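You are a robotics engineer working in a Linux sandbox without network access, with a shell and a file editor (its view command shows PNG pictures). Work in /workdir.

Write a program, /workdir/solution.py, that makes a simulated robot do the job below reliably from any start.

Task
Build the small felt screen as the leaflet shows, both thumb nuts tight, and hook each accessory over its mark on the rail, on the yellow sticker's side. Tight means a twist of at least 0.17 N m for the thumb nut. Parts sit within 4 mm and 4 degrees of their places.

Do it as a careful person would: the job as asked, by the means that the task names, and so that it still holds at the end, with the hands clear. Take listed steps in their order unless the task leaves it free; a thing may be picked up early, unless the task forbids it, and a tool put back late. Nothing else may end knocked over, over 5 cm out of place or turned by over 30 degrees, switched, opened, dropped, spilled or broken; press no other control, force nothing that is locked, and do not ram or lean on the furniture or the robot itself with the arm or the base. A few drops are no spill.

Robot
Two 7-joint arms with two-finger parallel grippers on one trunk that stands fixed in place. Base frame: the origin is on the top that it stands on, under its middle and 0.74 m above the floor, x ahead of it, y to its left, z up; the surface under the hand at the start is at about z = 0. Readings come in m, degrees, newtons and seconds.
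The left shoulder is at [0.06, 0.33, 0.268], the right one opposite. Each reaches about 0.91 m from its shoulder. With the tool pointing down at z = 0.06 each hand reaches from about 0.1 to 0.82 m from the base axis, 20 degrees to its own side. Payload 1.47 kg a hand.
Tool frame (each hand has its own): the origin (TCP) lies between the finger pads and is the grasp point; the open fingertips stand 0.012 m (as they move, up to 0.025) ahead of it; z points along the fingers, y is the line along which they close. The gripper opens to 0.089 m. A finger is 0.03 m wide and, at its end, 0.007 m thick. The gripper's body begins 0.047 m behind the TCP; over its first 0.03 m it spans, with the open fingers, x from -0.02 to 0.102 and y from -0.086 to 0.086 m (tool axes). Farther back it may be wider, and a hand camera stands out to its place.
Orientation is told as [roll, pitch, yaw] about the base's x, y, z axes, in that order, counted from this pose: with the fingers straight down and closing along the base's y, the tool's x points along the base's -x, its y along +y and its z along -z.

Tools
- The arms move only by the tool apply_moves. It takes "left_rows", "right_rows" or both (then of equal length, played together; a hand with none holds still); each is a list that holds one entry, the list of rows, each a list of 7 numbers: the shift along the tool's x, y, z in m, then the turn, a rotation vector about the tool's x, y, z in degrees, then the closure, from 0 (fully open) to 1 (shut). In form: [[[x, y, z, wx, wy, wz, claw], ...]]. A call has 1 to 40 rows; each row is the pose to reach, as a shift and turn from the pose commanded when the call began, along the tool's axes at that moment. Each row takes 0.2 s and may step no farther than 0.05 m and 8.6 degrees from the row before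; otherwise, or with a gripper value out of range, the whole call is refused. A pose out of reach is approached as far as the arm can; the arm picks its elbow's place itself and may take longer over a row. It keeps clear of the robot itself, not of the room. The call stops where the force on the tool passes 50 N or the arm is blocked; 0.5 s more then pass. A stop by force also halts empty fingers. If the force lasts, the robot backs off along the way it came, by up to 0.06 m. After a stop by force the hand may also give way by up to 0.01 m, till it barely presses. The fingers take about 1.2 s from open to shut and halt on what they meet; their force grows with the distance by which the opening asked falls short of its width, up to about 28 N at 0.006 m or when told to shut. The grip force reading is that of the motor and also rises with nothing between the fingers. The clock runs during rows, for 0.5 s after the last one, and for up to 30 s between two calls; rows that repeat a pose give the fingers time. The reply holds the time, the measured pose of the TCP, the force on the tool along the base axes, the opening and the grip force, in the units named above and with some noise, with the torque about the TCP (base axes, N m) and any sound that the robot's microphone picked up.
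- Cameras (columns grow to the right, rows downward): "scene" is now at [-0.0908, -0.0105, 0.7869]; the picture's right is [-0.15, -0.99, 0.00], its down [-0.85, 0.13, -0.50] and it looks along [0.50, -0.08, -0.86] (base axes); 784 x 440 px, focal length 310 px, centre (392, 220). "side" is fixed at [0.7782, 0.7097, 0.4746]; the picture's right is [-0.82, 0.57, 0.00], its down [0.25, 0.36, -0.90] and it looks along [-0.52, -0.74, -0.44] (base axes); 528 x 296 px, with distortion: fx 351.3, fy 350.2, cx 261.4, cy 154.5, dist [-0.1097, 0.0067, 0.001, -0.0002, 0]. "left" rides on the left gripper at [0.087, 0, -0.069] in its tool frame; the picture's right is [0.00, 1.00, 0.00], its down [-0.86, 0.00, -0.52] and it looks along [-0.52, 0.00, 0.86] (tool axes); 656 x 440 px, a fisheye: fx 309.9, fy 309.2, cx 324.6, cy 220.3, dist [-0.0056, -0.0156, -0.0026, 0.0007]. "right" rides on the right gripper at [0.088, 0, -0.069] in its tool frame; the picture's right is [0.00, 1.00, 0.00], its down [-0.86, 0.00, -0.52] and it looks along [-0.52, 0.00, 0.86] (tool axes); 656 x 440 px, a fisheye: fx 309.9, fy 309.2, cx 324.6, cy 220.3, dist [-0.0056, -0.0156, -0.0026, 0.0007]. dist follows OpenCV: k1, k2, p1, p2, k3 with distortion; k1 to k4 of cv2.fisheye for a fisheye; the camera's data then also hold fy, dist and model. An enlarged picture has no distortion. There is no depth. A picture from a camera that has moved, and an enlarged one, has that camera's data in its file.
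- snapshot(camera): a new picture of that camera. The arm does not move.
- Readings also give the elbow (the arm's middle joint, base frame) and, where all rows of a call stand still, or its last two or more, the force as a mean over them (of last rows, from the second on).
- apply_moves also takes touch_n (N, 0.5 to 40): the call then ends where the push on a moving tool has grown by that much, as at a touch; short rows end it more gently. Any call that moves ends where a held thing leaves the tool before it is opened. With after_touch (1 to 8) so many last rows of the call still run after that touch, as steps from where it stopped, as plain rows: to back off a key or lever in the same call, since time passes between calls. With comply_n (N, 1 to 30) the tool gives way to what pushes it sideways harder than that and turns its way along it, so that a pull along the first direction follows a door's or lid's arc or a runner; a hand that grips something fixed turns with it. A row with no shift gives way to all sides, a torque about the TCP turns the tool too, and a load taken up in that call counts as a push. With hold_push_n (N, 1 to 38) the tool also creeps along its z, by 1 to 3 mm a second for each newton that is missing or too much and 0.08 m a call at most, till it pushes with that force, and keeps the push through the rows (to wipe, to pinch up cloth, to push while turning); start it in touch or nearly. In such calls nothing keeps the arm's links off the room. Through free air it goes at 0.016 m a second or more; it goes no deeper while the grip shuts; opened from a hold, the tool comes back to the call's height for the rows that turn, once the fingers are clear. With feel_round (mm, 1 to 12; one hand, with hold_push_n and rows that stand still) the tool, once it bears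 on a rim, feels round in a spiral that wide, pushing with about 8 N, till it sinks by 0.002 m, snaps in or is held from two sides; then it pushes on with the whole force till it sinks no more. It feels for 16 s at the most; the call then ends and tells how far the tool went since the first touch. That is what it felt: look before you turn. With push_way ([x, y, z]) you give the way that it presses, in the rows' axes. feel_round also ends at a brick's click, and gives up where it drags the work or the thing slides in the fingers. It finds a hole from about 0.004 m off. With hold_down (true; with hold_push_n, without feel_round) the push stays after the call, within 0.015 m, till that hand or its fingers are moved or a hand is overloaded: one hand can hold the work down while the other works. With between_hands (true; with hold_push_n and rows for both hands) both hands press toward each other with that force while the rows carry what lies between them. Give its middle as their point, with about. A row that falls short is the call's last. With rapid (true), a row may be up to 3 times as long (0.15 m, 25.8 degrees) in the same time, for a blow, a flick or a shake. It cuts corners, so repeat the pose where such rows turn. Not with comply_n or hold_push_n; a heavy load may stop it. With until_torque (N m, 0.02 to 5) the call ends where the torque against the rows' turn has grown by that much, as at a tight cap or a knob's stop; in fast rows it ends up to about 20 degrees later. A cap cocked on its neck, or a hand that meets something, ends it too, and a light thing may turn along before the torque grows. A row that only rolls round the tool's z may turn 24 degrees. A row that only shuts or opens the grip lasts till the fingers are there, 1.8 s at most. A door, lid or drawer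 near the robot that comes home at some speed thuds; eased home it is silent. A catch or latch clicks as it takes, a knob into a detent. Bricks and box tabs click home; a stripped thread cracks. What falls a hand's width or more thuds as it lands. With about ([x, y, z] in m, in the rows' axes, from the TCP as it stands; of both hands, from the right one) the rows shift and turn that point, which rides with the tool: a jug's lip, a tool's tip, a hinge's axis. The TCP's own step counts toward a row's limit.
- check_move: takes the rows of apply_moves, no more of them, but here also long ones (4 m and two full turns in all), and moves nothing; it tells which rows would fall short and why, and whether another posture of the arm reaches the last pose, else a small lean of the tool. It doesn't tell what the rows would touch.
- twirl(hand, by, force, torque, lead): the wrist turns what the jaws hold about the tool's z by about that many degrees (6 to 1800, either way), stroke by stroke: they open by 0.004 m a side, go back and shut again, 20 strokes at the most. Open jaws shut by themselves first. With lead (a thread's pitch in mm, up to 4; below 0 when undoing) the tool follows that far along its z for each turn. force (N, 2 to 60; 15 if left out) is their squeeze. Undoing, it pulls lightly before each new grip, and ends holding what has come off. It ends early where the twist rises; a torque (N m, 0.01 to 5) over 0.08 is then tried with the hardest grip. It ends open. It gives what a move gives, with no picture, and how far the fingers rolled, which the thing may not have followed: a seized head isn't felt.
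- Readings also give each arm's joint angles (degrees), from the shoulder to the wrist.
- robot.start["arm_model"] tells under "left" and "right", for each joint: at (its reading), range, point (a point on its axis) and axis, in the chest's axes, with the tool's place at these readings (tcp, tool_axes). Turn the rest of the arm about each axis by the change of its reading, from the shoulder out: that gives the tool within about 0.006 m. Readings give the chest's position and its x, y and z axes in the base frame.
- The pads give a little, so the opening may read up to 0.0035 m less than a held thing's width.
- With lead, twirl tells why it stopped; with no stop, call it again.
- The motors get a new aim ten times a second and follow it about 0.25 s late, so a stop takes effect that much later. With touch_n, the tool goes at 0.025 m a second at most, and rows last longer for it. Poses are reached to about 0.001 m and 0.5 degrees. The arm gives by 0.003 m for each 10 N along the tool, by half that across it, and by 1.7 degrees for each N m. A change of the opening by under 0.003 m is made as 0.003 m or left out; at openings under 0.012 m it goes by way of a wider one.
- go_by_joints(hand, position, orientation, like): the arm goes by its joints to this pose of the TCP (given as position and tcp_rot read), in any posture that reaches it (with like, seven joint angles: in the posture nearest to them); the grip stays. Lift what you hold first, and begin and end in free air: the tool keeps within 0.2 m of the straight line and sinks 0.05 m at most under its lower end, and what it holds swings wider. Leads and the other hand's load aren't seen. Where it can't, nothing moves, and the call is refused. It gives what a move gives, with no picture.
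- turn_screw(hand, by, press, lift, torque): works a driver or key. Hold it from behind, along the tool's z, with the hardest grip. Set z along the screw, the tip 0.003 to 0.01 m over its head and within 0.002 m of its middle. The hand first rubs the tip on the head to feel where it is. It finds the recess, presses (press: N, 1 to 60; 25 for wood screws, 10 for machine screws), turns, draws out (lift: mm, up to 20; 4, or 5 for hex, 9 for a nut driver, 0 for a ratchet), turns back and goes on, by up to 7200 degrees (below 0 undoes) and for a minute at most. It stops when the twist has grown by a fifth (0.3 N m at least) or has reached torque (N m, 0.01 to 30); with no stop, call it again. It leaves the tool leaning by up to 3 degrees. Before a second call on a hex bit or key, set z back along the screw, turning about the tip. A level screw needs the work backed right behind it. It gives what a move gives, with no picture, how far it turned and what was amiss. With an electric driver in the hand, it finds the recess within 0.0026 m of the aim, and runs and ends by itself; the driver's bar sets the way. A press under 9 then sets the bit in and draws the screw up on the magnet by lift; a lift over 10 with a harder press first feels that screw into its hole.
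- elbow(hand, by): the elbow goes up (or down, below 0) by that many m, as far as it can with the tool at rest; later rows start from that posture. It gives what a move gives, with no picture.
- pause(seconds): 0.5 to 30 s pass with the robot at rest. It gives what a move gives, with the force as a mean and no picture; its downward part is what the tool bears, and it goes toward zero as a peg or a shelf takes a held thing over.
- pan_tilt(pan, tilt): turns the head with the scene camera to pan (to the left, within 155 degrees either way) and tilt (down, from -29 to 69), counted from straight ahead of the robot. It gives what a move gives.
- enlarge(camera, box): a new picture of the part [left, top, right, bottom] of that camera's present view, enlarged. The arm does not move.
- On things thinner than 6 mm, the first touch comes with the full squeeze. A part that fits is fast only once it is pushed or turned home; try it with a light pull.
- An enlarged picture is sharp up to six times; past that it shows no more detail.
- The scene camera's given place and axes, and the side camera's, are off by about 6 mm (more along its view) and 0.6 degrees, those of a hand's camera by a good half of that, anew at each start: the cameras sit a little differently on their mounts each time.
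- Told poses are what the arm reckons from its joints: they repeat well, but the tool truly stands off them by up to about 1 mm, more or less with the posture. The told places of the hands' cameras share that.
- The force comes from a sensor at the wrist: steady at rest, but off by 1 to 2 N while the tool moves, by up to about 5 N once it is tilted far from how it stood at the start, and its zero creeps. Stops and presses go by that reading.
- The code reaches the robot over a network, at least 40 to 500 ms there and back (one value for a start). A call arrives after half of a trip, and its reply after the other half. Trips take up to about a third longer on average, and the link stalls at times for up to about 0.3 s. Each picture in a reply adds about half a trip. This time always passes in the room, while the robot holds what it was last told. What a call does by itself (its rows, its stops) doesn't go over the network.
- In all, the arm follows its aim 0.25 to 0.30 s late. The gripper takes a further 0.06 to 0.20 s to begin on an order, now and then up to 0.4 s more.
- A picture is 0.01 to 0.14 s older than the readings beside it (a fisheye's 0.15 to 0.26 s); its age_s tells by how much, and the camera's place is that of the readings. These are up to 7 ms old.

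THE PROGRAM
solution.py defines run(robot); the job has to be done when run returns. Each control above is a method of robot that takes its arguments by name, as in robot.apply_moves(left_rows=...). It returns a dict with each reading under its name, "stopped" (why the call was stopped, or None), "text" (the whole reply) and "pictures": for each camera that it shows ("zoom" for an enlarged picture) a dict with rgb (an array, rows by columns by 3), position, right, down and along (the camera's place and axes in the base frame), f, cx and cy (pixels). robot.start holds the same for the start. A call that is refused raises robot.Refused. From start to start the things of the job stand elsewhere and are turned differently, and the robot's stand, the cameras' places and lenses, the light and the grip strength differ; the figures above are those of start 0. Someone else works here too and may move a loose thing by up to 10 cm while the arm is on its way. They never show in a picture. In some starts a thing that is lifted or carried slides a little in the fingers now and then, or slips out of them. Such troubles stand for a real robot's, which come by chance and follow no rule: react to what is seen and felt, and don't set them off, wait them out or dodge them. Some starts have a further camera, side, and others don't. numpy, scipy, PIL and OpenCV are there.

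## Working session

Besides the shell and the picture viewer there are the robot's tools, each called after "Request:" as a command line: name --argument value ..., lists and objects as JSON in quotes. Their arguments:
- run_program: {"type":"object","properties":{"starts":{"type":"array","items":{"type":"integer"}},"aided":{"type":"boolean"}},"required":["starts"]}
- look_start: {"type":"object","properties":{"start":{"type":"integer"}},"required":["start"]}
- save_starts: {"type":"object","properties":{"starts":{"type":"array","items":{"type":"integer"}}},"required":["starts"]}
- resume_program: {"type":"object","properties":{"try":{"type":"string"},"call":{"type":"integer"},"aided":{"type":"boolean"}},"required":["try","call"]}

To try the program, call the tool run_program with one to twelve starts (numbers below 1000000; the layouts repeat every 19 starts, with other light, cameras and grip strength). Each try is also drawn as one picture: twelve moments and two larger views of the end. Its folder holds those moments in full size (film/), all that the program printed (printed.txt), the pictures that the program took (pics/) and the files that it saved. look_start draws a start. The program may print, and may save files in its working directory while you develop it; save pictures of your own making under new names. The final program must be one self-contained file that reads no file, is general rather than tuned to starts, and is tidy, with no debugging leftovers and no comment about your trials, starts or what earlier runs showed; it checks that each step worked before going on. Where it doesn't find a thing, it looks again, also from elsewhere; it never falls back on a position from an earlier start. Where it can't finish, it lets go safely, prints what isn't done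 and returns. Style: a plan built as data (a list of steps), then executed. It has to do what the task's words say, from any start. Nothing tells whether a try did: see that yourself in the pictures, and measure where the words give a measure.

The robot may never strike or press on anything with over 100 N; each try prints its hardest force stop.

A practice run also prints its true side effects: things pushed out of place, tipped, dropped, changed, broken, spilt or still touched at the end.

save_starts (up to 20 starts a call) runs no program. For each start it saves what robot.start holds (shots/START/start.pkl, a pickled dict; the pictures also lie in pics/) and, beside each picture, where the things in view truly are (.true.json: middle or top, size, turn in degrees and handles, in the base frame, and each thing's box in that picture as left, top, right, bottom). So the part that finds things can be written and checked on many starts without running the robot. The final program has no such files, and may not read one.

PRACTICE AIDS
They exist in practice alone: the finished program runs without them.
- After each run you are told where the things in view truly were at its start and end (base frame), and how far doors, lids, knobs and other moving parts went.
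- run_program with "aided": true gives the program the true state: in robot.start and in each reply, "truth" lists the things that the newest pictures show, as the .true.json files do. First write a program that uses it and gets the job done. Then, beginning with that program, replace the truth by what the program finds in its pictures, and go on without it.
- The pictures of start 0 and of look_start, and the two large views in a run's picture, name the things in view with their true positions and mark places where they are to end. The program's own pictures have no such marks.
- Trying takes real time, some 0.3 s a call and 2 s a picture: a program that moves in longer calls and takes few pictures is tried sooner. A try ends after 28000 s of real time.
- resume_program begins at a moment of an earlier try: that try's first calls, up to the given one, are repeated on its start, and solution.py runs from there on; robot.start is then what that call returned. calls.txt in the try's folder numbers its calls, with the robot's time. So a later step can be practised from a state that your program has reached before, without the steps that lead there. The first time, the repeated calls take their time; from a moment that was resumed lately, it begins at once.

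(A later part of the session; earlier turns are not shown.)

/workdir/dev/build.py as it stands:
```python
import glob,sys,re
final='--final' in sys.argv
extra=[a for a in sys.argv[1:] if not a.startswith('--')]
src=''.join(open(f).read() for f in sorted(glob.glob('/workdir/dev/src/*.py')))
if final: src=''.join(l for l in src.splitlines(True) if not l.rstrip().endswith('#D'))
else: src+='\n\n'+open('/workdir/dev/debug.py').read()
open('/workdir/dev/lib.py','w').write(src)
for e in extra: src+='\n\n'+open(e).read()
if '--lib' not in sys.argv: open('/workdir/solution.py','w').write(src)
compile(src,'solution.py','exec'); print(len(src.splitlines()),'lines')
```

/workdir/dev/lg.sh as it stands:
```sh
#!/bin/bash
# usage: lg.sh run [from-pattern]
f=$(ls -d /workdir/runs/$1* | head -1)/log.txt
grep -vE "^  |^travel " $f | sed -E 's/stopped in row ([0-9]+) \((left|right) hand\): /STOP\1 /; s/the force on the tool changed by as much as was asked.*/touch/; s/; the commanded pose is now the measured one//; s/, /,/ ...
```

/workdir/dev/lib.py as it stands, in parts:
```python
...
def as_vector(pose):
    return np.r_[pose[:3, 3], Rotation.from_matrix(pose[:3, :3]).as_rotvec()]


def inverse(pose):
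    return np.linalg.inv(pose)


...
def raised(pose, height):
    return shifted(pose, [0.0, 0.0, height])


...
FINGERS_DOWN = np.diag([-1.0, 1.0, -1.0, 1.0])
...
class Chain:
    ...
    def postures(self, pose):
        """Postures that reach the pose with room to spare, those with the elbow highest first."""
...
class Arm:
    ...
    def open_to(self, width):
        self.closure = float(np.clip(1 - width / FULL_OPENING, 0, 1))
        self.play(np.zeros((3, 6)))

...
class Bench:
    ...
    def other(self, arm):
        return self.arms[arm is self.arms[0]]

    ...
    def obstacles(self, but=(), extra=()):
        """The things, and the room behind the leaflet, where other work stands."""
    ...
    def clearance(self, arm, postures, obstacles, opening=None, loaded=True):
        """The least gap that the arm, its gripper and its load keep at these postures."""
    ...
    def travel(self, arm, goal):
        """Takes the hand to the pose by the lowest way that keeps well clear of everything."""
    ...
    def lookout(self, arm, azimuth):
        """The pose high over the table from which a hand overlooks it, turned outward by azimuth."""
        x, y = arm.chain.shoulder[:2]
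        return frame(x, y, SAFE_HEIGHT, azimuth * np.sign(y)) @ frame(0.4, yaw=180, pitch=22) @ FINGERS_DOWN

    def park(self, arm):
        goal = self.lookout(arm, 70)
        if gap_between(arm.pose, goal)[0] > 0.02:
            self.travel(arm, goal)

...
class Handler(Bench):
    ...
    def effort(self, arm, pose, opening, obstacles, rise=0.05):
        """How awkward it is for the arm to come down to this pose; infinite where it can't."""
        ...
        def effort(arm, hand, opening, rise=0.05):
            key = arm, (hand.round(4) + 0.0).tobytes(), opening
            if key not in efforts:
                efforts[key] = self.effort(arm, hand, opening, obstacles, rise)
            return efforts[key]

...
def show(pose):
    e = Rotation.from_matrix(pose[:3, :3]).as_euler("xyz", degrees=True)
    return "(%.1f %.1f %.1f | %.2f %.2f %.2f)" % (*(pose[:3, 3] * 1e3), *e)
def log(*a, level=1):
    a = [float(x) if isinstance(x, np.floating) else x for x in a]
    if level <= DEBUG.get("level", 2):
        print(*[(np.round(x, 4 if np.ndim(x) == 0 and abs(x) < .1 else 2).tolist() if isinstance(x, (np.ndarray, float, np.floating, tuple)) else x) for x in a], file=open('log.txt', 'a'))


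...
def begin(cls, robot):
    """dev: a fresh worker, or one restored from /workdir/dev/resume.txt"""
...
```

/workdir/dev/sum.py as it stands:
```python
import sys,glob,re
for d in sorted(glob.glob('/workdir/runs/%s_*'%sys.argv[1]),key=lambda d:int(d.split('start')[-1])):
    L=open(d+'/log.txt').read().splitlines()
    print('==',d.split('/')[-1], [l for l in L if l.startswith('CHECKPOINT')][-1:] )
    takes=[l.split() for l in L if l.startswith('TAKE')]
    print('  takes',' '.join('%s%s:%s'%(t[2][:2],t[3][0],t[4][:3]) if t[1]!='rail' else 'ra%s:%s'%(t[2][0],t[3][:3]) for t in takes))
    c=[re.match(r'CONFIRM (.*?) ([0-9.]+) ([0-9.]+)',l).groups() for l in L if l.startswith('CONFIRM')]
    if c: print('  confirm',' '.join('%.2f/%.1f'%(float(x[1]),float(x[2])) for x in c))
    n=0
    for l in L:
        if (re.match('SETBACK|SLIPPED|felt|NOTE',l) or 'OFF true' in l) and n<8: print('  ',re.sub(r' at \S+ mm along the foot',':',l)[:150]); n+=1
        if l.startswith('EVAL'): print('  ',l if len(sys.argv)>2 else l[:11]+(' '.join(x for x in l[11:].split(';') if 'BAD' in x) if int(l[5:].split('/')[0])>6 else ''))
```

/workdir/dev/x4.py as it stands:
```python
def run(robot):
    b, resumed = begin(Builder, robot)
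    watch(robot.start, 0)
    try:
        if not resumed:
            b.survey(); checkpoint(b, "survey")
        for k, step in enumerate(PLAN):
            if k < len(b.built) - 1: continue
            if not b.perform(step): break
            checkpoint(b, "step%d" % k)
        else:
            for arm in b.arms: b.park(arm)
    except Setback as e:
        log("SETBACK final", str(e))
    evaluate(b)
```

Request:
run_program --starts '[3,5,6,7,8,10]' --aided true

```text
start 3: the program ran to its end; ended at 1036 s after 457 calls; force stops 0; side effects: none; picture: runs/024_start3/film.png
truly, at the start (base frame, m): screen foot middle [0.28, -0.033, 0.016], turned -94.0 degrees; grooved post middle [0.359, -0.45, 0.101], turned -59.0 degrees; grooved post middle [0.419, -0.415, 0.101], turned -59.0 degrees; grey felt panel middle [0.305, -0.294, 0.045], turned -1.0 degrees; blue felt panel middle [0.306, -0.246, 0.045], turned -1.0 degrees; top rail middle [0.433, -0.036, 0.007], turned -91.0 degrees; pen cup middle [0.4, 0.192, 0.047], turned -36.0 degrees; card pocket middle [0.532, 0.366, 0.034], turned -173.0 degrees; clip dish middle [0.4, 0.388, 0.027], turned 157.0 degrees; headset hook middle [0.505, 0.02, 0.037], turned 11.0 degrees; thumb nut middle [0.145, 0.288, 0.011], turned 39.0 degrees; thumb nut middle [0.136, 0.096, 0.011], turned -179.0 degrees; panel holder middle [0.305, -0.27, 0.014], turned -91.0 degrees; post holder middle [0.389, -0.433, 0.014], turned -59.0 degrees; leaflet middle [0.644, -0.006, 0.133], turned -88.0 degrees
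truly, at the end (base frame, m): screen foot middle [0.28, -0.033, 0.016], turned -94.0 degrees; grooved post middle [0.281, -0.184, 0.099], turned 86.0 degrees; grooved post middle [0.303, 0.116, 0.099], turned 85.0 degrees; grey felt panel middle [0.292, -0.034, 0.065], turned -94.0 degrees; blue felt panel middle [0.292, -0.035, 0.131], turned -94.0 degrees; top rail middle [0.292, -0.033, 0.172], turned -94.0 degrees; pen cup middle [0.4, 0.192, 0.047], turned -36.0 degrees; card pocket middle [0.532, 0.366, 0.034], turned -173.0 degrees; clip dish middle [0.4, 0.388, 0.027], turned 157.0 degrees; headset hook middle [0.505, 0.02, 0.037], turned 11.0 degrees; thumb nut middle [0.145, 0.288, 0.011], turned 39.0 degrees; thumb nut middle [0.303, 0.116, 0.19], turned 64.0 degrees
nut at +150 mm along the foot: the left arm was stopped (out of reach)
nut at +150 mm along the foot: the left arm was stopped (out of reach)
nut at +150 mm along the foot: the left arm was stopped (out of reach)
nut at +150 mm along the foot: there is no free way for the left hand
nut at +150 mm along the foot: the left arm was stopped (out of reach)
nut at +150 mm along the foot: there is no free way for the left hand
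nut at +150 mm along the foot: the left arm was stopped (out of reach)

start 5: the program ran to its end; ended at 1367 s after 586 calls; force stops 0; side effects: none; picture: runs/024_start5/film.png
truly, at the start (base frame, m): screen foot middle [0.347, -0.035, 0.016], turned -93.0 degrees; grooved post middle [0.268, -0.439, 0.101], turned -99.0 degrees; grooved post middle [0.337, -0.45, 0.101], turned -99.0 degrees; grey felt panel middle [0.408, -0.367, 0.045], turned -6.0 degrees; blue felt panel middle [0.413, -0.319, 0.045], turned -6.0 degrees; top rail middle [0.435, -0.05, 0.007], turned -90.0 degrees; pen cup middle [0.443, 0.309, 0.047], turned 146.0 degrees; card pocket middle [0.557, 0.295, 0.034], turned -99.0 degrees; clip dish middle [0.107, 0.081, 0.027], turned 132.0 degrees; headset hook middle [0.335, 0.335, 0.037], turned -16.0 degrees; thumb nut middle [0.249, 0.204, 0.011], turned -163.0 degrees; thumb nut middle [0.367, 0.255, 0.011], turned 54.0 degrees; leaflet middle [0.621, 0.007, 0.133], turned -106.0 degrees; panel holder middle [0.411, -0.343, 0.014], turned -96.0 degrees
truly, at the end (base frame, m): screen foot middle [0.347, -0.035, 0.016], turned -93.0 degrees; grooved post middle [0.351, -0.186, 0.099], turned -94.0 degrees; grooved post middle [0.369, 0.113, 0.099], turned -95.0 degrees; grey felt panel middle [0.359, -0.036, 0.065], turned -93.0 degrees; blue felt panel middle [0.36, -0.036, 0.131], turned -93.0 degrees; top rail middle [0.359, -0.036, 0.172], turned 87.0 degrees; pen cup middle [0.347, 0.063, 0.135], turned -93.0 degrees; card pocket middle [0.347, -0.001, 0.148], turned -93.0 degrees; clip dish middle [0.335, -0.068, 0.155], turned -93.0 degrees; headset hook middle [0.331, -0.132, 0.145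], turned -93.0 degrees; thumb nut middle [0.369, 0.113, 0.19], turned 47.0 degrees; thumb nut middle [0.351, -0.186, 0.19], turned 92.0 degrees

start 6: the program ran to its end; ended at 1241 s after 594 calls; force stops 0; side effects: none; picture: runs/024_start6/film.png
truly, at the start (base frame, m): screen foot middle [0.231, -0.066, 0.016], turned -99.0 degrees; grooved post middle [0.261, -0.436, 0.101], turned -61.0 degrees; grooved post middle [0.322, -0.402, 0.101], turned -61.0 degrees; grey felt panel middle [0.395, -0.323, 0.045], turned 0.0 degrees; blue felt panel middle [0.395, -0.275, 0.045], turned 0.0 degrees; top rail middle [0.435, -0.098, 0.007], turned -127.0 degrees; pen cup middle [0.29, 0.381, 0.047], turned 19.0 degrees; card pocket middle [0.483, 0.359, 0.034], turned 53.0 degrees; clip dish middle [0.251, 0.268, 0.027], turned -118.0 degrees; headset hook middle [0.445, 0.162, 0.037], turned 175.0 degrees; thumb nut middle [0.361, 0.407, 0.011], turned 74.0 degrees; thumb nut middle [0.435, 0.075, 0.011], turned -122.0 degrees; leaflet middle [0.664, -0.01, 0.133], turned -89.0 degrees; panel holder middle [0.395, -0.299, 0.014], turned -90.0 degrees; post holder middle [0.292, -0.419, 0.014], turned -61.0 degrees
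truly, at the end (base frame, m): screen foot middle [0.231, -0.066, 0.016], turned -99.0 degrees; grooved post middle [0.221, -0.216, 0.099], turned -100.0 degrees; grooved post middle [0.266, 0.081, 0.099], turned -99.0 degrees; grey felt panel middle [0.244, -0.067, 0.065], turned 82.0 degrees; blue felt panel middle [0.244, -0.067, 0.131], turned 82.0 degrees; top rail middle [0.244, -0.067, 0.172], turned -98.0 degrees; pen cup middle [0.239, 0.03, 0.135], turned -98.0 degrees; card pocket middle [0.234, -0.032, 0.148], turned -98.0 degrees; clip dish middle [0.217, -0.093, 0.155], turned -98.0 degrees; headset hook middle [0.208, -0.157, 0.145], turned -98.0 degrees; thumb nut middle [0.221, -0.216, 0.19], turned -47.0 degrees; thumb nut middle [0.266, 0.081, 0.19], turned 22.0 degrees

start 7: the program ran to its end; ended at 1247 s after 571 calls; force stops 0; side effects: none; picture: runs/024_start7/film.png
truly, at the start (base frame, m): screen foot middle [0.272, -0.054, 0.016], turned 61.0 degrees; grooved post middle [0.251, -0.404, 0.101], turned -105.0 degrees; grooved post middle [0.319, -0.422, 0.101], turned -105.0 degrees; grey felt panel middle [0.462, -0.337, 0.045], turned -3.0 degrees; blue felt panel middle [0.465, -0.289, 0.045], turned -3.0 degrees; top rail middle [0.447, -0.059, 0.007], turned -90.0 degrees; pen cup middle [0.435, 0.181, 0.047], turned 127.0 degrees; card pocket middle [0.306, 0.275, 0.034], turned -137.0 degrees; clip dish middle [0.324, 0.186, 0.027], turned 73.0 degrees; headset hook middle [0.579, 0.303, 0.037], turned 98.0 degrees; thumb nut middle [0.496, 0.088, 0.011], turned -137.0 degrees; thumb nut middle [0.402, 0.291, 0.011], turned 83.0 degrees; leaflet middle [0.639, -0.04, 0.133], turned -89.0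 degrees; panel holder middle [0.464, -0.313, 0.014], turned -93.0 degrees; post holder middle [0.285, -0.413, 0.014], turned -105.0 degrees
truly, at the end (base frame, m): screen foot middle [0.272, -0.054, 0.016], turned 61.0 degrees; grooved post middle [0.334, 0.083, 0.099], turned 60.0 degrees; grooved post middle [0.189, -0.179, 0.099], turned 60.0 degrees; grey felt panel middle [0.261, -0.048, 0.065], turned 61.0 degrees; blue felt panel middle [0.261, -0.048, 0.131], turned 61.0 degrees; top rail middle [0.261, -0.049, 0.172], turned 61.0 degrees; pen cup middle [0.231, -0.141, 0.135], turned 61.0 degrees; card pocket middle [0.258, -0.083, 0.148], turned 61.0 degrees; clip dish middle [0.296, -0.031, 0.155], turned 61.0 degrees; headset hook middle [0.326, 0.024, 0.145], turned 61.0 degrees; thumb nut middle [0.189, -0.179, 0.19], turned 80.0 degrees; thumb nut middle [0.334, 0.083, 0.19], turned -90.0 degrees

start 8: the program ran to its end; ended at 1218 s after 581 calls; force stops 0; side effects: none; picture: runs/024_start8/film.png
truly, at the start (base frame, m): screen foot middle [0.189, 0.04, 0.016], turned -99.0 degrees; grooved post middle [0.203, -0.301, 0.101], turned -122.0 degrees; grooved post middle [0.262, -0.338, 0.101], turned -122.0 degrees; grey felt panel middle [0.422, -0.227, 0.045], turned 1.0 degrees; blue felt panel middle [0.421, -0.179, 0.045], turned 1.0 degrees; top rail middle [0.515, 0.093, 0.007], turned 90.0 degrees; pen cup middle [0.337, 0.344, 0.047], turned -148.0 degrees; card pocket middle [0.384, 0.076, 0.034], turned -48.0 degrees; clip dish middle [0.242, 0.392, 0.027], turned -31.0 degrees; headset hook middle [0.359, 0.228, 0.037], turned 62.0 degrees; thumb nut middle [0.491, 0.4, 0.011], turned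 89.0 degrees; thumb nut middle [0.334, 0.443, 0.011], turned 35.0 degrees; leaflet middle [0.67, 0.09, 0.133], turned -92.0 degrees; panel holder middle [0.422, -0.203, 0.014], turned -89.0 degrees
truly, at the end (base frame, m): screen foot middle [0.189, 0.04, 0.016], turned -99.0 degrees; grooved post middle [0.177, -0.11, 0.099], turned -100.0 degrees; grooved post middle [0.225, 0.187, 0.099], turned -99.0 degrees; grey felt panel middle [0.201, 0.038, 0.065], turned 81.0 degrees; blue felt panel middle [0.201, 0.039, 0.131], turned -99.0 degrees; top rail middle [0.201, 0.038, 0.172], turned 81.0 degrees; pen cup middle [0.198, 0.138, 0.135], turned -99.0 degrees; card pocket middle [0.192, 0.071, 0.148], turned -99.0 degrees; clip dish middle [0.174, 0.009, 0.155], turned -99.0 degrees; headset hook middle [0.164, -0.053, 0.145], turned -99.0 degrees; thumb nut middle [0.225, 0.187, 0.19], turned -94.0 degrees; thumb nut middle [0.177, -0.11, 0.19], turned -145.0 degrees
post at -150 mm along the foot: the first post slipped out of the fingers

start 10: the program ran to its end; ended at 1317 s after 634 calls; force stops 0; side effects: none; picture: runs/024_start10/film.png
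truly, at the start (base frame, m): screen foot middle [0.185, -0.072, 0.016], turned -77.0 degrees; grooved post middle [0.185, -0.389, 0.101], turned -115.0 degrees; grooved post middle [0.248, -0.419, 0.101], turned -115.0 degrees; grey felt panel middle [0.395, -0.329, 0.045], turned 0.0 degrees; blue felt panel middle [0.395, -0.281, 0.045], turned 0.0 degrees; top rail middle [0.378, -0.037, 0.007], turned -96.0 degrees; pen cup middle [0.322, 0.187, 0.047], turned 147.0 degrees; card pocket middle [0.185, 0.162, 0.034], turned 110.0 degrees; clip dish middle [0.454, 0.195, 0.027], turned -55.0 degrees; headset hook middle [0.461, 0.06, 0.037], turned -13.0 degrees; thumb nut middle [0.472, -0.068, 0.011], turned -25.0 degrees; thumb nut middle [0.21, 0.401, 0.011], turned -89.0 degrees; leaflet middle [0.663, 0.003, 0.133], turned -89.0 degrees; panel holder middle [0.395, -0.305, 0.014], turned -90.0 degrees; post holder middle [0.216, -0.404, 0.014], turned -115.0 degrees
truly, at the end (base frame, m): screen foot middle [0.185, -0.072, 0.016], turned -77.0 degrees; grooved post middle [0.23, -0.216, 0.099], turned -78.0 degrees; grooved post middle [0.164, 0.076, 0.099], turned 102.0 degrees; grey felt panel middle [0.197, -0.069, 0.065], turned -77.0 degrees; blue felt panel middle [0.197, -0.069, 0.131], turned -77.0 degrees; top rail middle [0.197, -0.069, 0.172], turned 103.0 degrees; pen cup middle [0.157, 0.022, 0.135], turned -77.0 degrees; card pocket middle [0.176, -0.04, 0.148], turned -77.0 degrees; clip dish middle [0.183, -0.109, 0.155], turned -77.0 degrees; headset hook middle [0.197, -0.168, 0.145], turned -77.0 degrees; thumb nut middle [0.164, 0.076, 0.19], turned 142.0 degrees; thumb nut middle [0.23, -0.216, 0.19], turned 112.0 degrees
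nut at +150 mm along the foot: the second nut is not where it was
```

```bash
cd /workdir; python3 dev/sum.py 024
```

```text
== 024_start3 ['CHECKPOINT step5 call 402']
  takes por:0.0 por:0.0 pal:0.5 par:3.8 ral:0.5 nur:1.2 nul:5.6 nul:7.7 nul:10. nul:12. nul:13. nul:15. nul:17.
  confirm 0.87/0.6 0.76/0.9 0.96/1.0 1.00/1.1 0.99/1.2 0.93/0.3
   felt [-0.0004, 0.0006, -0.02]
   NOTE hop refused left (150.8 285.1 71.2 | 179.99 42.01 -30.00)
   SETBACK nut: the left arm was stopped (out of reach)
   NOTE hop refused left (151.0 285.0 71.0 | 179.99 42.02 -30.01)
   SETBACK nut: the left arm was stopped (out of reach)
   NOTE hop refused left (150.7 285.0 71.1 | 179.98 42.03 -30.01)
   SETBACK nut: the left arm was stopped (out of reach)
   SETBACK nut: there is no free way for the left hand
   EVAL 6/11 p
== 024_start5 ['CHECKPOINT step10 call 577']
  takes por:0.0 por:0.3 par:0.0 par:0.0 rar:2.6 nur:0.9 nul:0.9 pol:1.3 cul:1.3 hol:1.5 dir:2.0 dil:1.3
  confirm 0.93/0.4 0.80/0.2 0.99/0.4 1.00/0.7 0.99/0.9 0.95/0.2 0.95/0.4 0.74/0.8 0.77/1.2 0.79/1.4 0.61/0.4
   felt [0.0006, -0.0003, -0.0196]
   NOTE perch (-0.4 0.8 6.2 | 0.35 0.13 0.04) [-0.3, -0.3, 0.2] True
   NOTE perch (-0.1 -0.8 2.4 | 0.02 0.02 0.07) [0.3, -0.3, -1.7] True
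   EVAL 11/11 
== 024_start6 ['CHECKPOINT step10 call 585']
  takes por:0.0 por:1.0 par:0.0 par:0.0 rar:0.5 nur:0.9 nul:0.0 nur:0.9 pol:1.3 cul:2.3 hor:1.3 dir:1.3
  confirm 0.83/0.1 0.96/0.2 1.00/0.6 1.00/1.5 1.00/1.3 0.97/0.1 0.95/0.2 0.80/0.3 0.84/0.5 0.76/1.7 0.70/0.6
   felt [-0.0005, -0.0001, -0.0019]
   EVAL 11/11 
== 024_start7 ['CHECKPOINT step10 call 562']
  takes por:1.0 por:0.8 par:0.0 par:0.0 rar:0.5 nur:0.9 nul:0.9 por:1.8 cur:1.3 hol:1.3 dir:1.3
  confirm 0.91/0.5 0.93/0.2 0.98/0.7 1.00/0.8 1.00/0.5 1.00/0.2 0.97/0.1 0.75/0.4 0.81/1.3 0.80/0.9 0.75/0.8
   NOTE slide first post 12.1 (0.6 -1.2 -3.2 | -0.25 -0.42 0.02) true-est 1.3 0.1 0.3 tilt 0/0.4
   NOTE perch (0.4 -0.2 3.3 | -0.29 -0.00 0.15) [-0.6, -0.5, 0.6] True
   NOTE slide rail 14.6 (-0.1 0.2 -2.8 | -0.10 -0.40 0.37) true-est 0.9 0.1 -1.1 tilt 0/0.5
   EVAL 11/11 
== 024_start8 ['CHECKPOINT step10 call 572']
  takes por:0.9 por:0.9 por:2.0 par:0.0 pal:0.0 rar:0.5 nul:0.9 nul:1.3 pol:1.3 cul:1.3 hol:1.3 dil:3.2
  confirm 0.97/0.4 0.82/0.6 1.00/1.6 0.96/1.3 1.00/0.9 0.95/0.1 0.93/0.4 0.66/0.6 0.60/0.5 0.77/0.3 0.70/0.5
   NOTE hop refused left (192.0 198.2 118.5 | 180.00 -0.00 -9.55)
   SLIPPED first post after 2.2 s (262.3 -336.7 51.2 | -0.03 -0.02 58.87) from (262.2 -337.8 11.7 | -0.03 -0.02 58.87)
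   SETBACK post: the first post slipped out of the fingers
   NOTE hop refused right (202.6 195.3 284.0 | -180.00 -0.00 -9.30)
   NOTE hop refused right (202.6 195.3 284.0 | -180.00 -0.00 -9.30)
   NOTE perch (0.1 0.3 3.5 | 0.17 -0.09 0.13) [-0.2, -0.3, -0.1] True
   felt [-0.0007, 0.0014, -0.0009]
   NOTE slide card pocket 7.5 (1.6 0.7 -6.6 | 0.42 -1.20 0.27) true-est 0.3 -1.1 0.5 tilt 0/1.1
   EVAL 11/11 
== 024_start10 ['CHECKPOINT step10 call 625']
  takes por:0.8 por:2.0 par:0.0 par:0.0 rar:0.5 nul:3.5 nur:0.9 nul:2.1 nur:0.9 por:3.9 cur:1.3 hor:1.3 dil:1.3
  confirm 0.83/0.5 0.95/0.5 0.80/0.9 0.98/0.5 1.00/0.8 0.88/0.4 1.00/0.4 0.76/0.5 0.63/1.2 0.83/0.4 0.67/2.2
   SETBACK nut: the second nut is not where it was
   felt [-0.0013, -0.0007, 0.0]
   felt [-0.0008, 0.0022, -0.0009]
   NOTE slide clip dish 14.2 (-2.1 -0.2 -3.2 | 0.28 -0.01 -0.05) OFF true-est 3.6 -0.4 3.6 tilt 0/0.3
   hold 0.54 (-2.1 -0.2 -3.2 | 0.28 -0.01 -0.05) sag 3.53 OFF true-est 3.6 -0.4 3.6 tilt 0/0.3
   EVAL 11/11 
```

```bash
cd /workdir && grep -n " TRUE thumb" runs/024_start10/log.txt | head; dev/lg.sh 024_start10 "CONFIRM rail" 170 | head -14; dev/lg.sh 024_start10 "TAKE clip" 170; grep -A2 "hop refused" runs/024_start3/log.txt | head -3 | cut -c1-250
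cat > dev/x8.py <<'E'
def run(robot):
    b, resumed = begin(Builder, robot)
    th = [t for t in b.things.values() if "nut" in t.name and t.name not in b.built][0]
    for arm in b.arms:
        b.park(b.other(arm)); b.travel(arm, b.lookout(arm, -20)); arm.open_to(.038)
        for g in th.grips:
            pose = th.pose @ g.pose
            ps = arm.chain.postures(pose)
            if not len(ps): continue
            gap = b.clearance(arm, ps[0], b.obstacles([th]), .038)
            if gap < -.03: continue
            t = []
            for h in (0, .04):
                v = as_vector(inverse(arm.aim) @ raised(pose, h))
                t.append(robot.check_move(**{arm.side + "_rows": [[[*map(float, v[:3]), *map(float, np.degrees(v[3:])), arm.closure]]]})["text"])
            log(arm.side[0], show(g.pose @ FINGERS_DOWN).split("|")[1], "gap %.0f" % (gap * 1e3), "eff %.1f" % b.effort(arm, pose, .038, b.obstacles([th])), ["ok" if "every" in x else "other" if "another posture" in x else "NO " + x.split("row 1: ")[1].split(";")[0][-12:] for x in t], ps[0].round())
E
echo runs/024_start3/ck_step5.pkl > dev/resume.txt; python3 dev/build.py dev/x8.py
```

```text
11:  TRUE thumb nut [472, -68, 11, -25, 0] call 0
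12:  TRUE thumb nut [210, 401, 11, -89, 0] call 0
485: TRUE thumb nut [165, 76, 223, 168, 0] call 361
490: TRUE thumb nut [163, 76, 207, 168, 0] call 364
510: TRUE thumb nut [164, 77, 190, 141, 0] call 377
581: TRUE thumb nut [320, 0, 51, -44, 0] call 435
603: TRUE thumb nut [321, 0, 11, -44, 0] call 453
620: TRUE thumb nut [228, -216, 221, 134, 0] call 467
625: TRUE thumb nut [230, -217, 206, 134, 0] call 470
632: TRUE thumb nut [232, -216, 199, 134, 0] call 474
CONFIRM rail 1.0 0.79 (0.1 0.2 -0.4 | -1.02 -0.18 0.06)
CHECKPOINT step4 call 334
TAKE first nut left 3.51 (0.0 0.0 31.1 | 180.00 0.00 90.00)
match 0.95 (471.1 -67.8 0.0 | -0.00 0.00 -0.00) moved (0.7 0.6 0.0 | -0.00 0.00 -0.00)
last look 0.69 (0.1 0.3 -0.0 | -0.00 0.00 -0.00) true-est 0.8 -0.6 0.2 tilt 0/0.0
 TRUE thumb nut [165,76,223,168,0] call 361
hold 0.77 (-0.5 -0.3 -0.0 | -0.01 0.02 -0.00) sag 0.3 true-est 0.3 0.3 0.6 tilt 0/0.2
screen 0.88 (-0.9 -1.3 -0.5 | 0.09 0.20 -0.10) z 0.25
site (-0.5 0.5 0.1 | 0.00 -0.00 0.00)
 TRUE thumb nut [163,76,207,168,0] call 364
hold 0.74 (-0.1 0.0 -0.0 | 0.01 0.06 -0.00) sag 0.31 true-est 0.2 0.4 -0.3 tilt 0/0.3
screen 0.92 (0.4 0.1 -0.1 | -0.01 0.00 -0.07) z 0.17
site (-0.1 0.2 0.0 | 0.00 0.00 0.00)
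home (-0.3 0.5 5.8 | 0.20 -0.02 0.28) [-0.2,0.5,0.2] True
TAKE clip dish left 1.33 (0.0 0.0 64.0 | 180.00 0.00 -0.00)
match 0.71 (472.6 208.6 0.1 | -0.02 0.00 -55.59) moved (-0.9 -0.7 0.1 | -0.02 0.00 0.98)
last look 0.85 (-0.9 0.6 0.2 | -0.00 0.00 -0.06) true-est 1.7 -0.1 0.3 tilt 0/0.0
 TRUE clip dish [175,-110,228,-77,0] call 612
hold 0.64 (-0.0 0.4 0.0 | 0.02 0.02 0.09) sag 0.66 true-est 1.3 0.1 0.1 tilt 0/0.1
screen 0.68 (-1.1 -0.5 -0.0 | -0.20 0.14 0.21) z 1.01
site (-0.5 0.0 0.2 | -0.18 -0.02 0.10)
 TRUE clip dish [173,-109,197,-77,0] call 615
NOTE slide clip dish 14.2 (-2.1 -0.2 -3.2 | 0.28 -0.01 -0.05) OFF true-est 3.6 -0.4 3.6 tilt 0/0.3
hold 0.54 (-2.1 -0.2 -3.2 | 0.28 -0.01 -0.05) sag 3.53 OFF true-est 3.6 -0.4 3.6 tilt 0/0.3
screen 0.59 (0.0 -0.2 0.4 | 0.16 -0.08 0.14) z 1.41
site (-0.3 0.3 0.1 | -0.05 -0.01 -0.00)
against [-1.23,0.09,0.06]
home (0.2 0.2 -4.0 | -0.22 0.11 -0.21) [-0.6,0.5,0.0] False
 TRUE clip dish [183,-109,155,-77,3] call 625
screen 0.46 (-0.2 -0.7 -1.2 | 0.14 0.05 0.01) z 0.23
CONFIRM clip dish 0.67 2.23 (2.2 -0.2 -0.1 | 2.16 0.61 -0.01)
CHECKPOINT step10 call 625
EVAL 11/11 post 0,-1,0 y-1 t0; post 1,0,0 y-1 t0; grey -0,-0,0 y0 t0; blue -0,-0,0 y0 t0; rail -0,-0,0 y0 t0; cup -2,2,-0 y0 t3; pocket -1,1,0 y0 t3; dish 4,1,-0 y0 t3; h
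NOTE hop refused left (150.8 285.1 71.2 | 179.99 42.01 -30.00)
  apply_moves left {'touch_n': 10} (156.0 283.0 82.0 | 180.00 40.50 -30.40) [0.2, -0.5, 0.3] 0.0384 
SETBACK nut at +150 mm along the foot the left arm was stopped (out of reach)
1851 lines
```

Request:
resume_program --try "024_start3" --call 402

```text
start 3: the program ran to its end; ended at 969 s after 35 calls; force stops 0; side effects: none; picture: runs/025_start3/film.png
truly, at the start (base frame, m): screen foot middle [0.28, -0.033, 0.016], turned -94.0 degrees; grooved post middle [0.359, -0.45, 0.101], turned -59.0 degrees; grooved post middle [0.419, -0.415, 0.101], turned -59.0 degrees; grey felt panel middle [0.305, -0.294, 0.045], turned -1.0 degrees; blue felt panel middle [0.306, -0.246, 0.045], turned -1.0 degrees; top rail middle [0.433, -0.036, 0.007], turned -91.0 degrees; pen cup middle [0.4, 0.192, 0.047], turned -36.0 degrees; card pocket middle [0.532, 0.366, 0.034], turned -173.0 degrees; clip dish middle [0.4, 0.388, 0.027], turned 157.0 degrees; headset hook middle [0.505, 0.02, 0.037], turned 11.0 degrees; thumb nut middle [0.145, 0.288, 0.011], turned 39.0 degrees; thumb nut middle [0.136, 0.096, 0.011], turned -179.0 degrees; panel holder middle [0.305, -0.27, 0.014], turned -91.0 degrees; post holder middle [0.389, -0.433, 0.014], turned -59.0 degrees; leaflet middle [0.644, -0.006, 0.133], turned -88.0 degrees
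truly, at the end (base frame, m): screen foot middle [0.28, -0.033, 0.016], turned -94.0 degrees; grooved post middle [0.281, -0.184, 0.099], turned 86.0 degrees; grooved post middle [0.303, 0.116, 0.099], turned 85.0 degrees; grey felt panel middle [0.292, -0.034, 0.065], turned -94.0 degrees; blue felt panel middle [0.292, -0.035, 0.131], turned -94.0 degrees; top rail middle [0.292, -0.033, 0.172], turned -94.0 degrees; pen cup middle [0.4, 0.192, 0.047], turned -36.0 degrees; card pocket middle [0.532, 0.366, 0.034], turned -173.0 degrees; clip dish middle [0.4, 0.388, 0.027], turned 157.0 degrees; headset hook middle [0.505, 0.02, 0.037], turned 11.0 degrees; thumb nut middle [0.145, 0.288, 0.011], turned 39.0 degrees; thumb nut middle [0.303, 0.116, 0.19], turned 64.0 degrees; leaflet middle [0.644, -0.006, 0.133], turned -88.0 degrees
```

```bash
cd /workdir && : > dev/resume.txt; dev/lg.sh 025 | grep -E "^[lr] " | cut -c1-130
```

```text
r  0.00 -42.00 120.00) gap -15 eff inf ["NO robot's body","NO robot's body"] [78.0,35.0,0.0,110.0,87.0,27.0,60.0]
r  0.00 -42.00 150.00) gap -6 eff inf ["NO robot's body","NO robot's body"] [70.0,42.0,0.0,96.0,58.0,51.0,58.0]
r  0.00 -42.00 180.00) gap -12 eff inf ["NO robot's body","NO robot's body"] [68.0,58.0,0.0,67.0,40.0,77.0,52.0]
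l  0.00 42.00 30.00) gap -20 eff inf ["NO robot's body","NO robot's body"] [35.0,-17.0,-50.0,172.0,1.0,59.0,-160.0]
l  0.00 -42.00 90.00) gap -2 eff inf ["NO robot's body","NO robot's body"] [66.0,-13.0,0.0,174.0,-18.0,60.0,-9.0]
l  0.00 -42.00 120.00) gap -1 eff inf ["NO robot's body","NO robot's body"] [47.0,-8.0,0.0,169.0,-10.0,61.0,-5.0]
l  0.00 -42.00 150.00) gap 10 eff 1.7 ["NO robot's body","NO robot's body"] [28.0,-7.0,0.0,167.0,-1.0,62.0,-1.0]
l  0.00 -42.00 180.00) gap 2 eff 4.6 ["NO robot's body","NO robot's body"] [10.0,-8.0,0.0,168.0,8.0,62.0,4.0]
l  0.00 -42.00 -150.00) gap -3 eff inf ["NO robot's body","NO robot's body"] [-9.0,-12.0,0.0,172.0,16.0,61.0,8.0]
l  0.00 42.00 -90.00) gap -18 eff inf ["NO robot's body","NO robot's body"] [44.0,-15.0,25.0,174.0,-11.0,59.0,165.0]
l  0.00 42.00 -60.00) gap -25 eff inf ["NO robot's body","NO robot's body"] [1.0,-13.0,50.0,169.0,1.0,61.0,166.0]
```

```bash
cd /workdir; ls; ls dev dev/src; wc -l dev/src/*.py dev/debug.py dev/x4.py
```

```text
dev
pics
runs
shots
solution.py
start0
dev:
base0.py
build.py
cam.py
debug.py
ds.py
ed.py
g1.json
g1.py
g1b.json
g2.py
g3.py
g4.py
g5.py
g6.py
h1.py
h2.py
leaf.py
lg.sh
lib.py
list.py
list2.py
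m0.png
m1.py
m12.png
m16.png
m4.png
m8.png
mock.py
mont.py
o1
o2
p0.png
p1.png
p1.py
p5.png
resume.txt
src
src_v1
sum.py
t.png
t1.py
t2.py
t3.py
t4.py
t5.py
t6.py
t7.py
vis.py
x1.py
x2.py
x3.py
x4.py
x5.py
x6.py
x7.py
x8.py
x_survey.py

dev/src:
10_geometry.py
20_shapes.py
30_vision.py
40_motion.py
45_things.py
50_bench.py
60_hands.py
70_job.py
  101 dev/src/10_geometry.py
  261 dev/src/20_shapes.py
  292 dev/src/30_vision.py
  226 dev/src/40_motion.py
   90 dev/src/45_things.py
  244 dev/src/50_bench.py
  177 dev/src/60_hands.py
  329 dev/src/70_job.py
  111 dev/debug.py
   15 dev/x4.py
 1846 total
```

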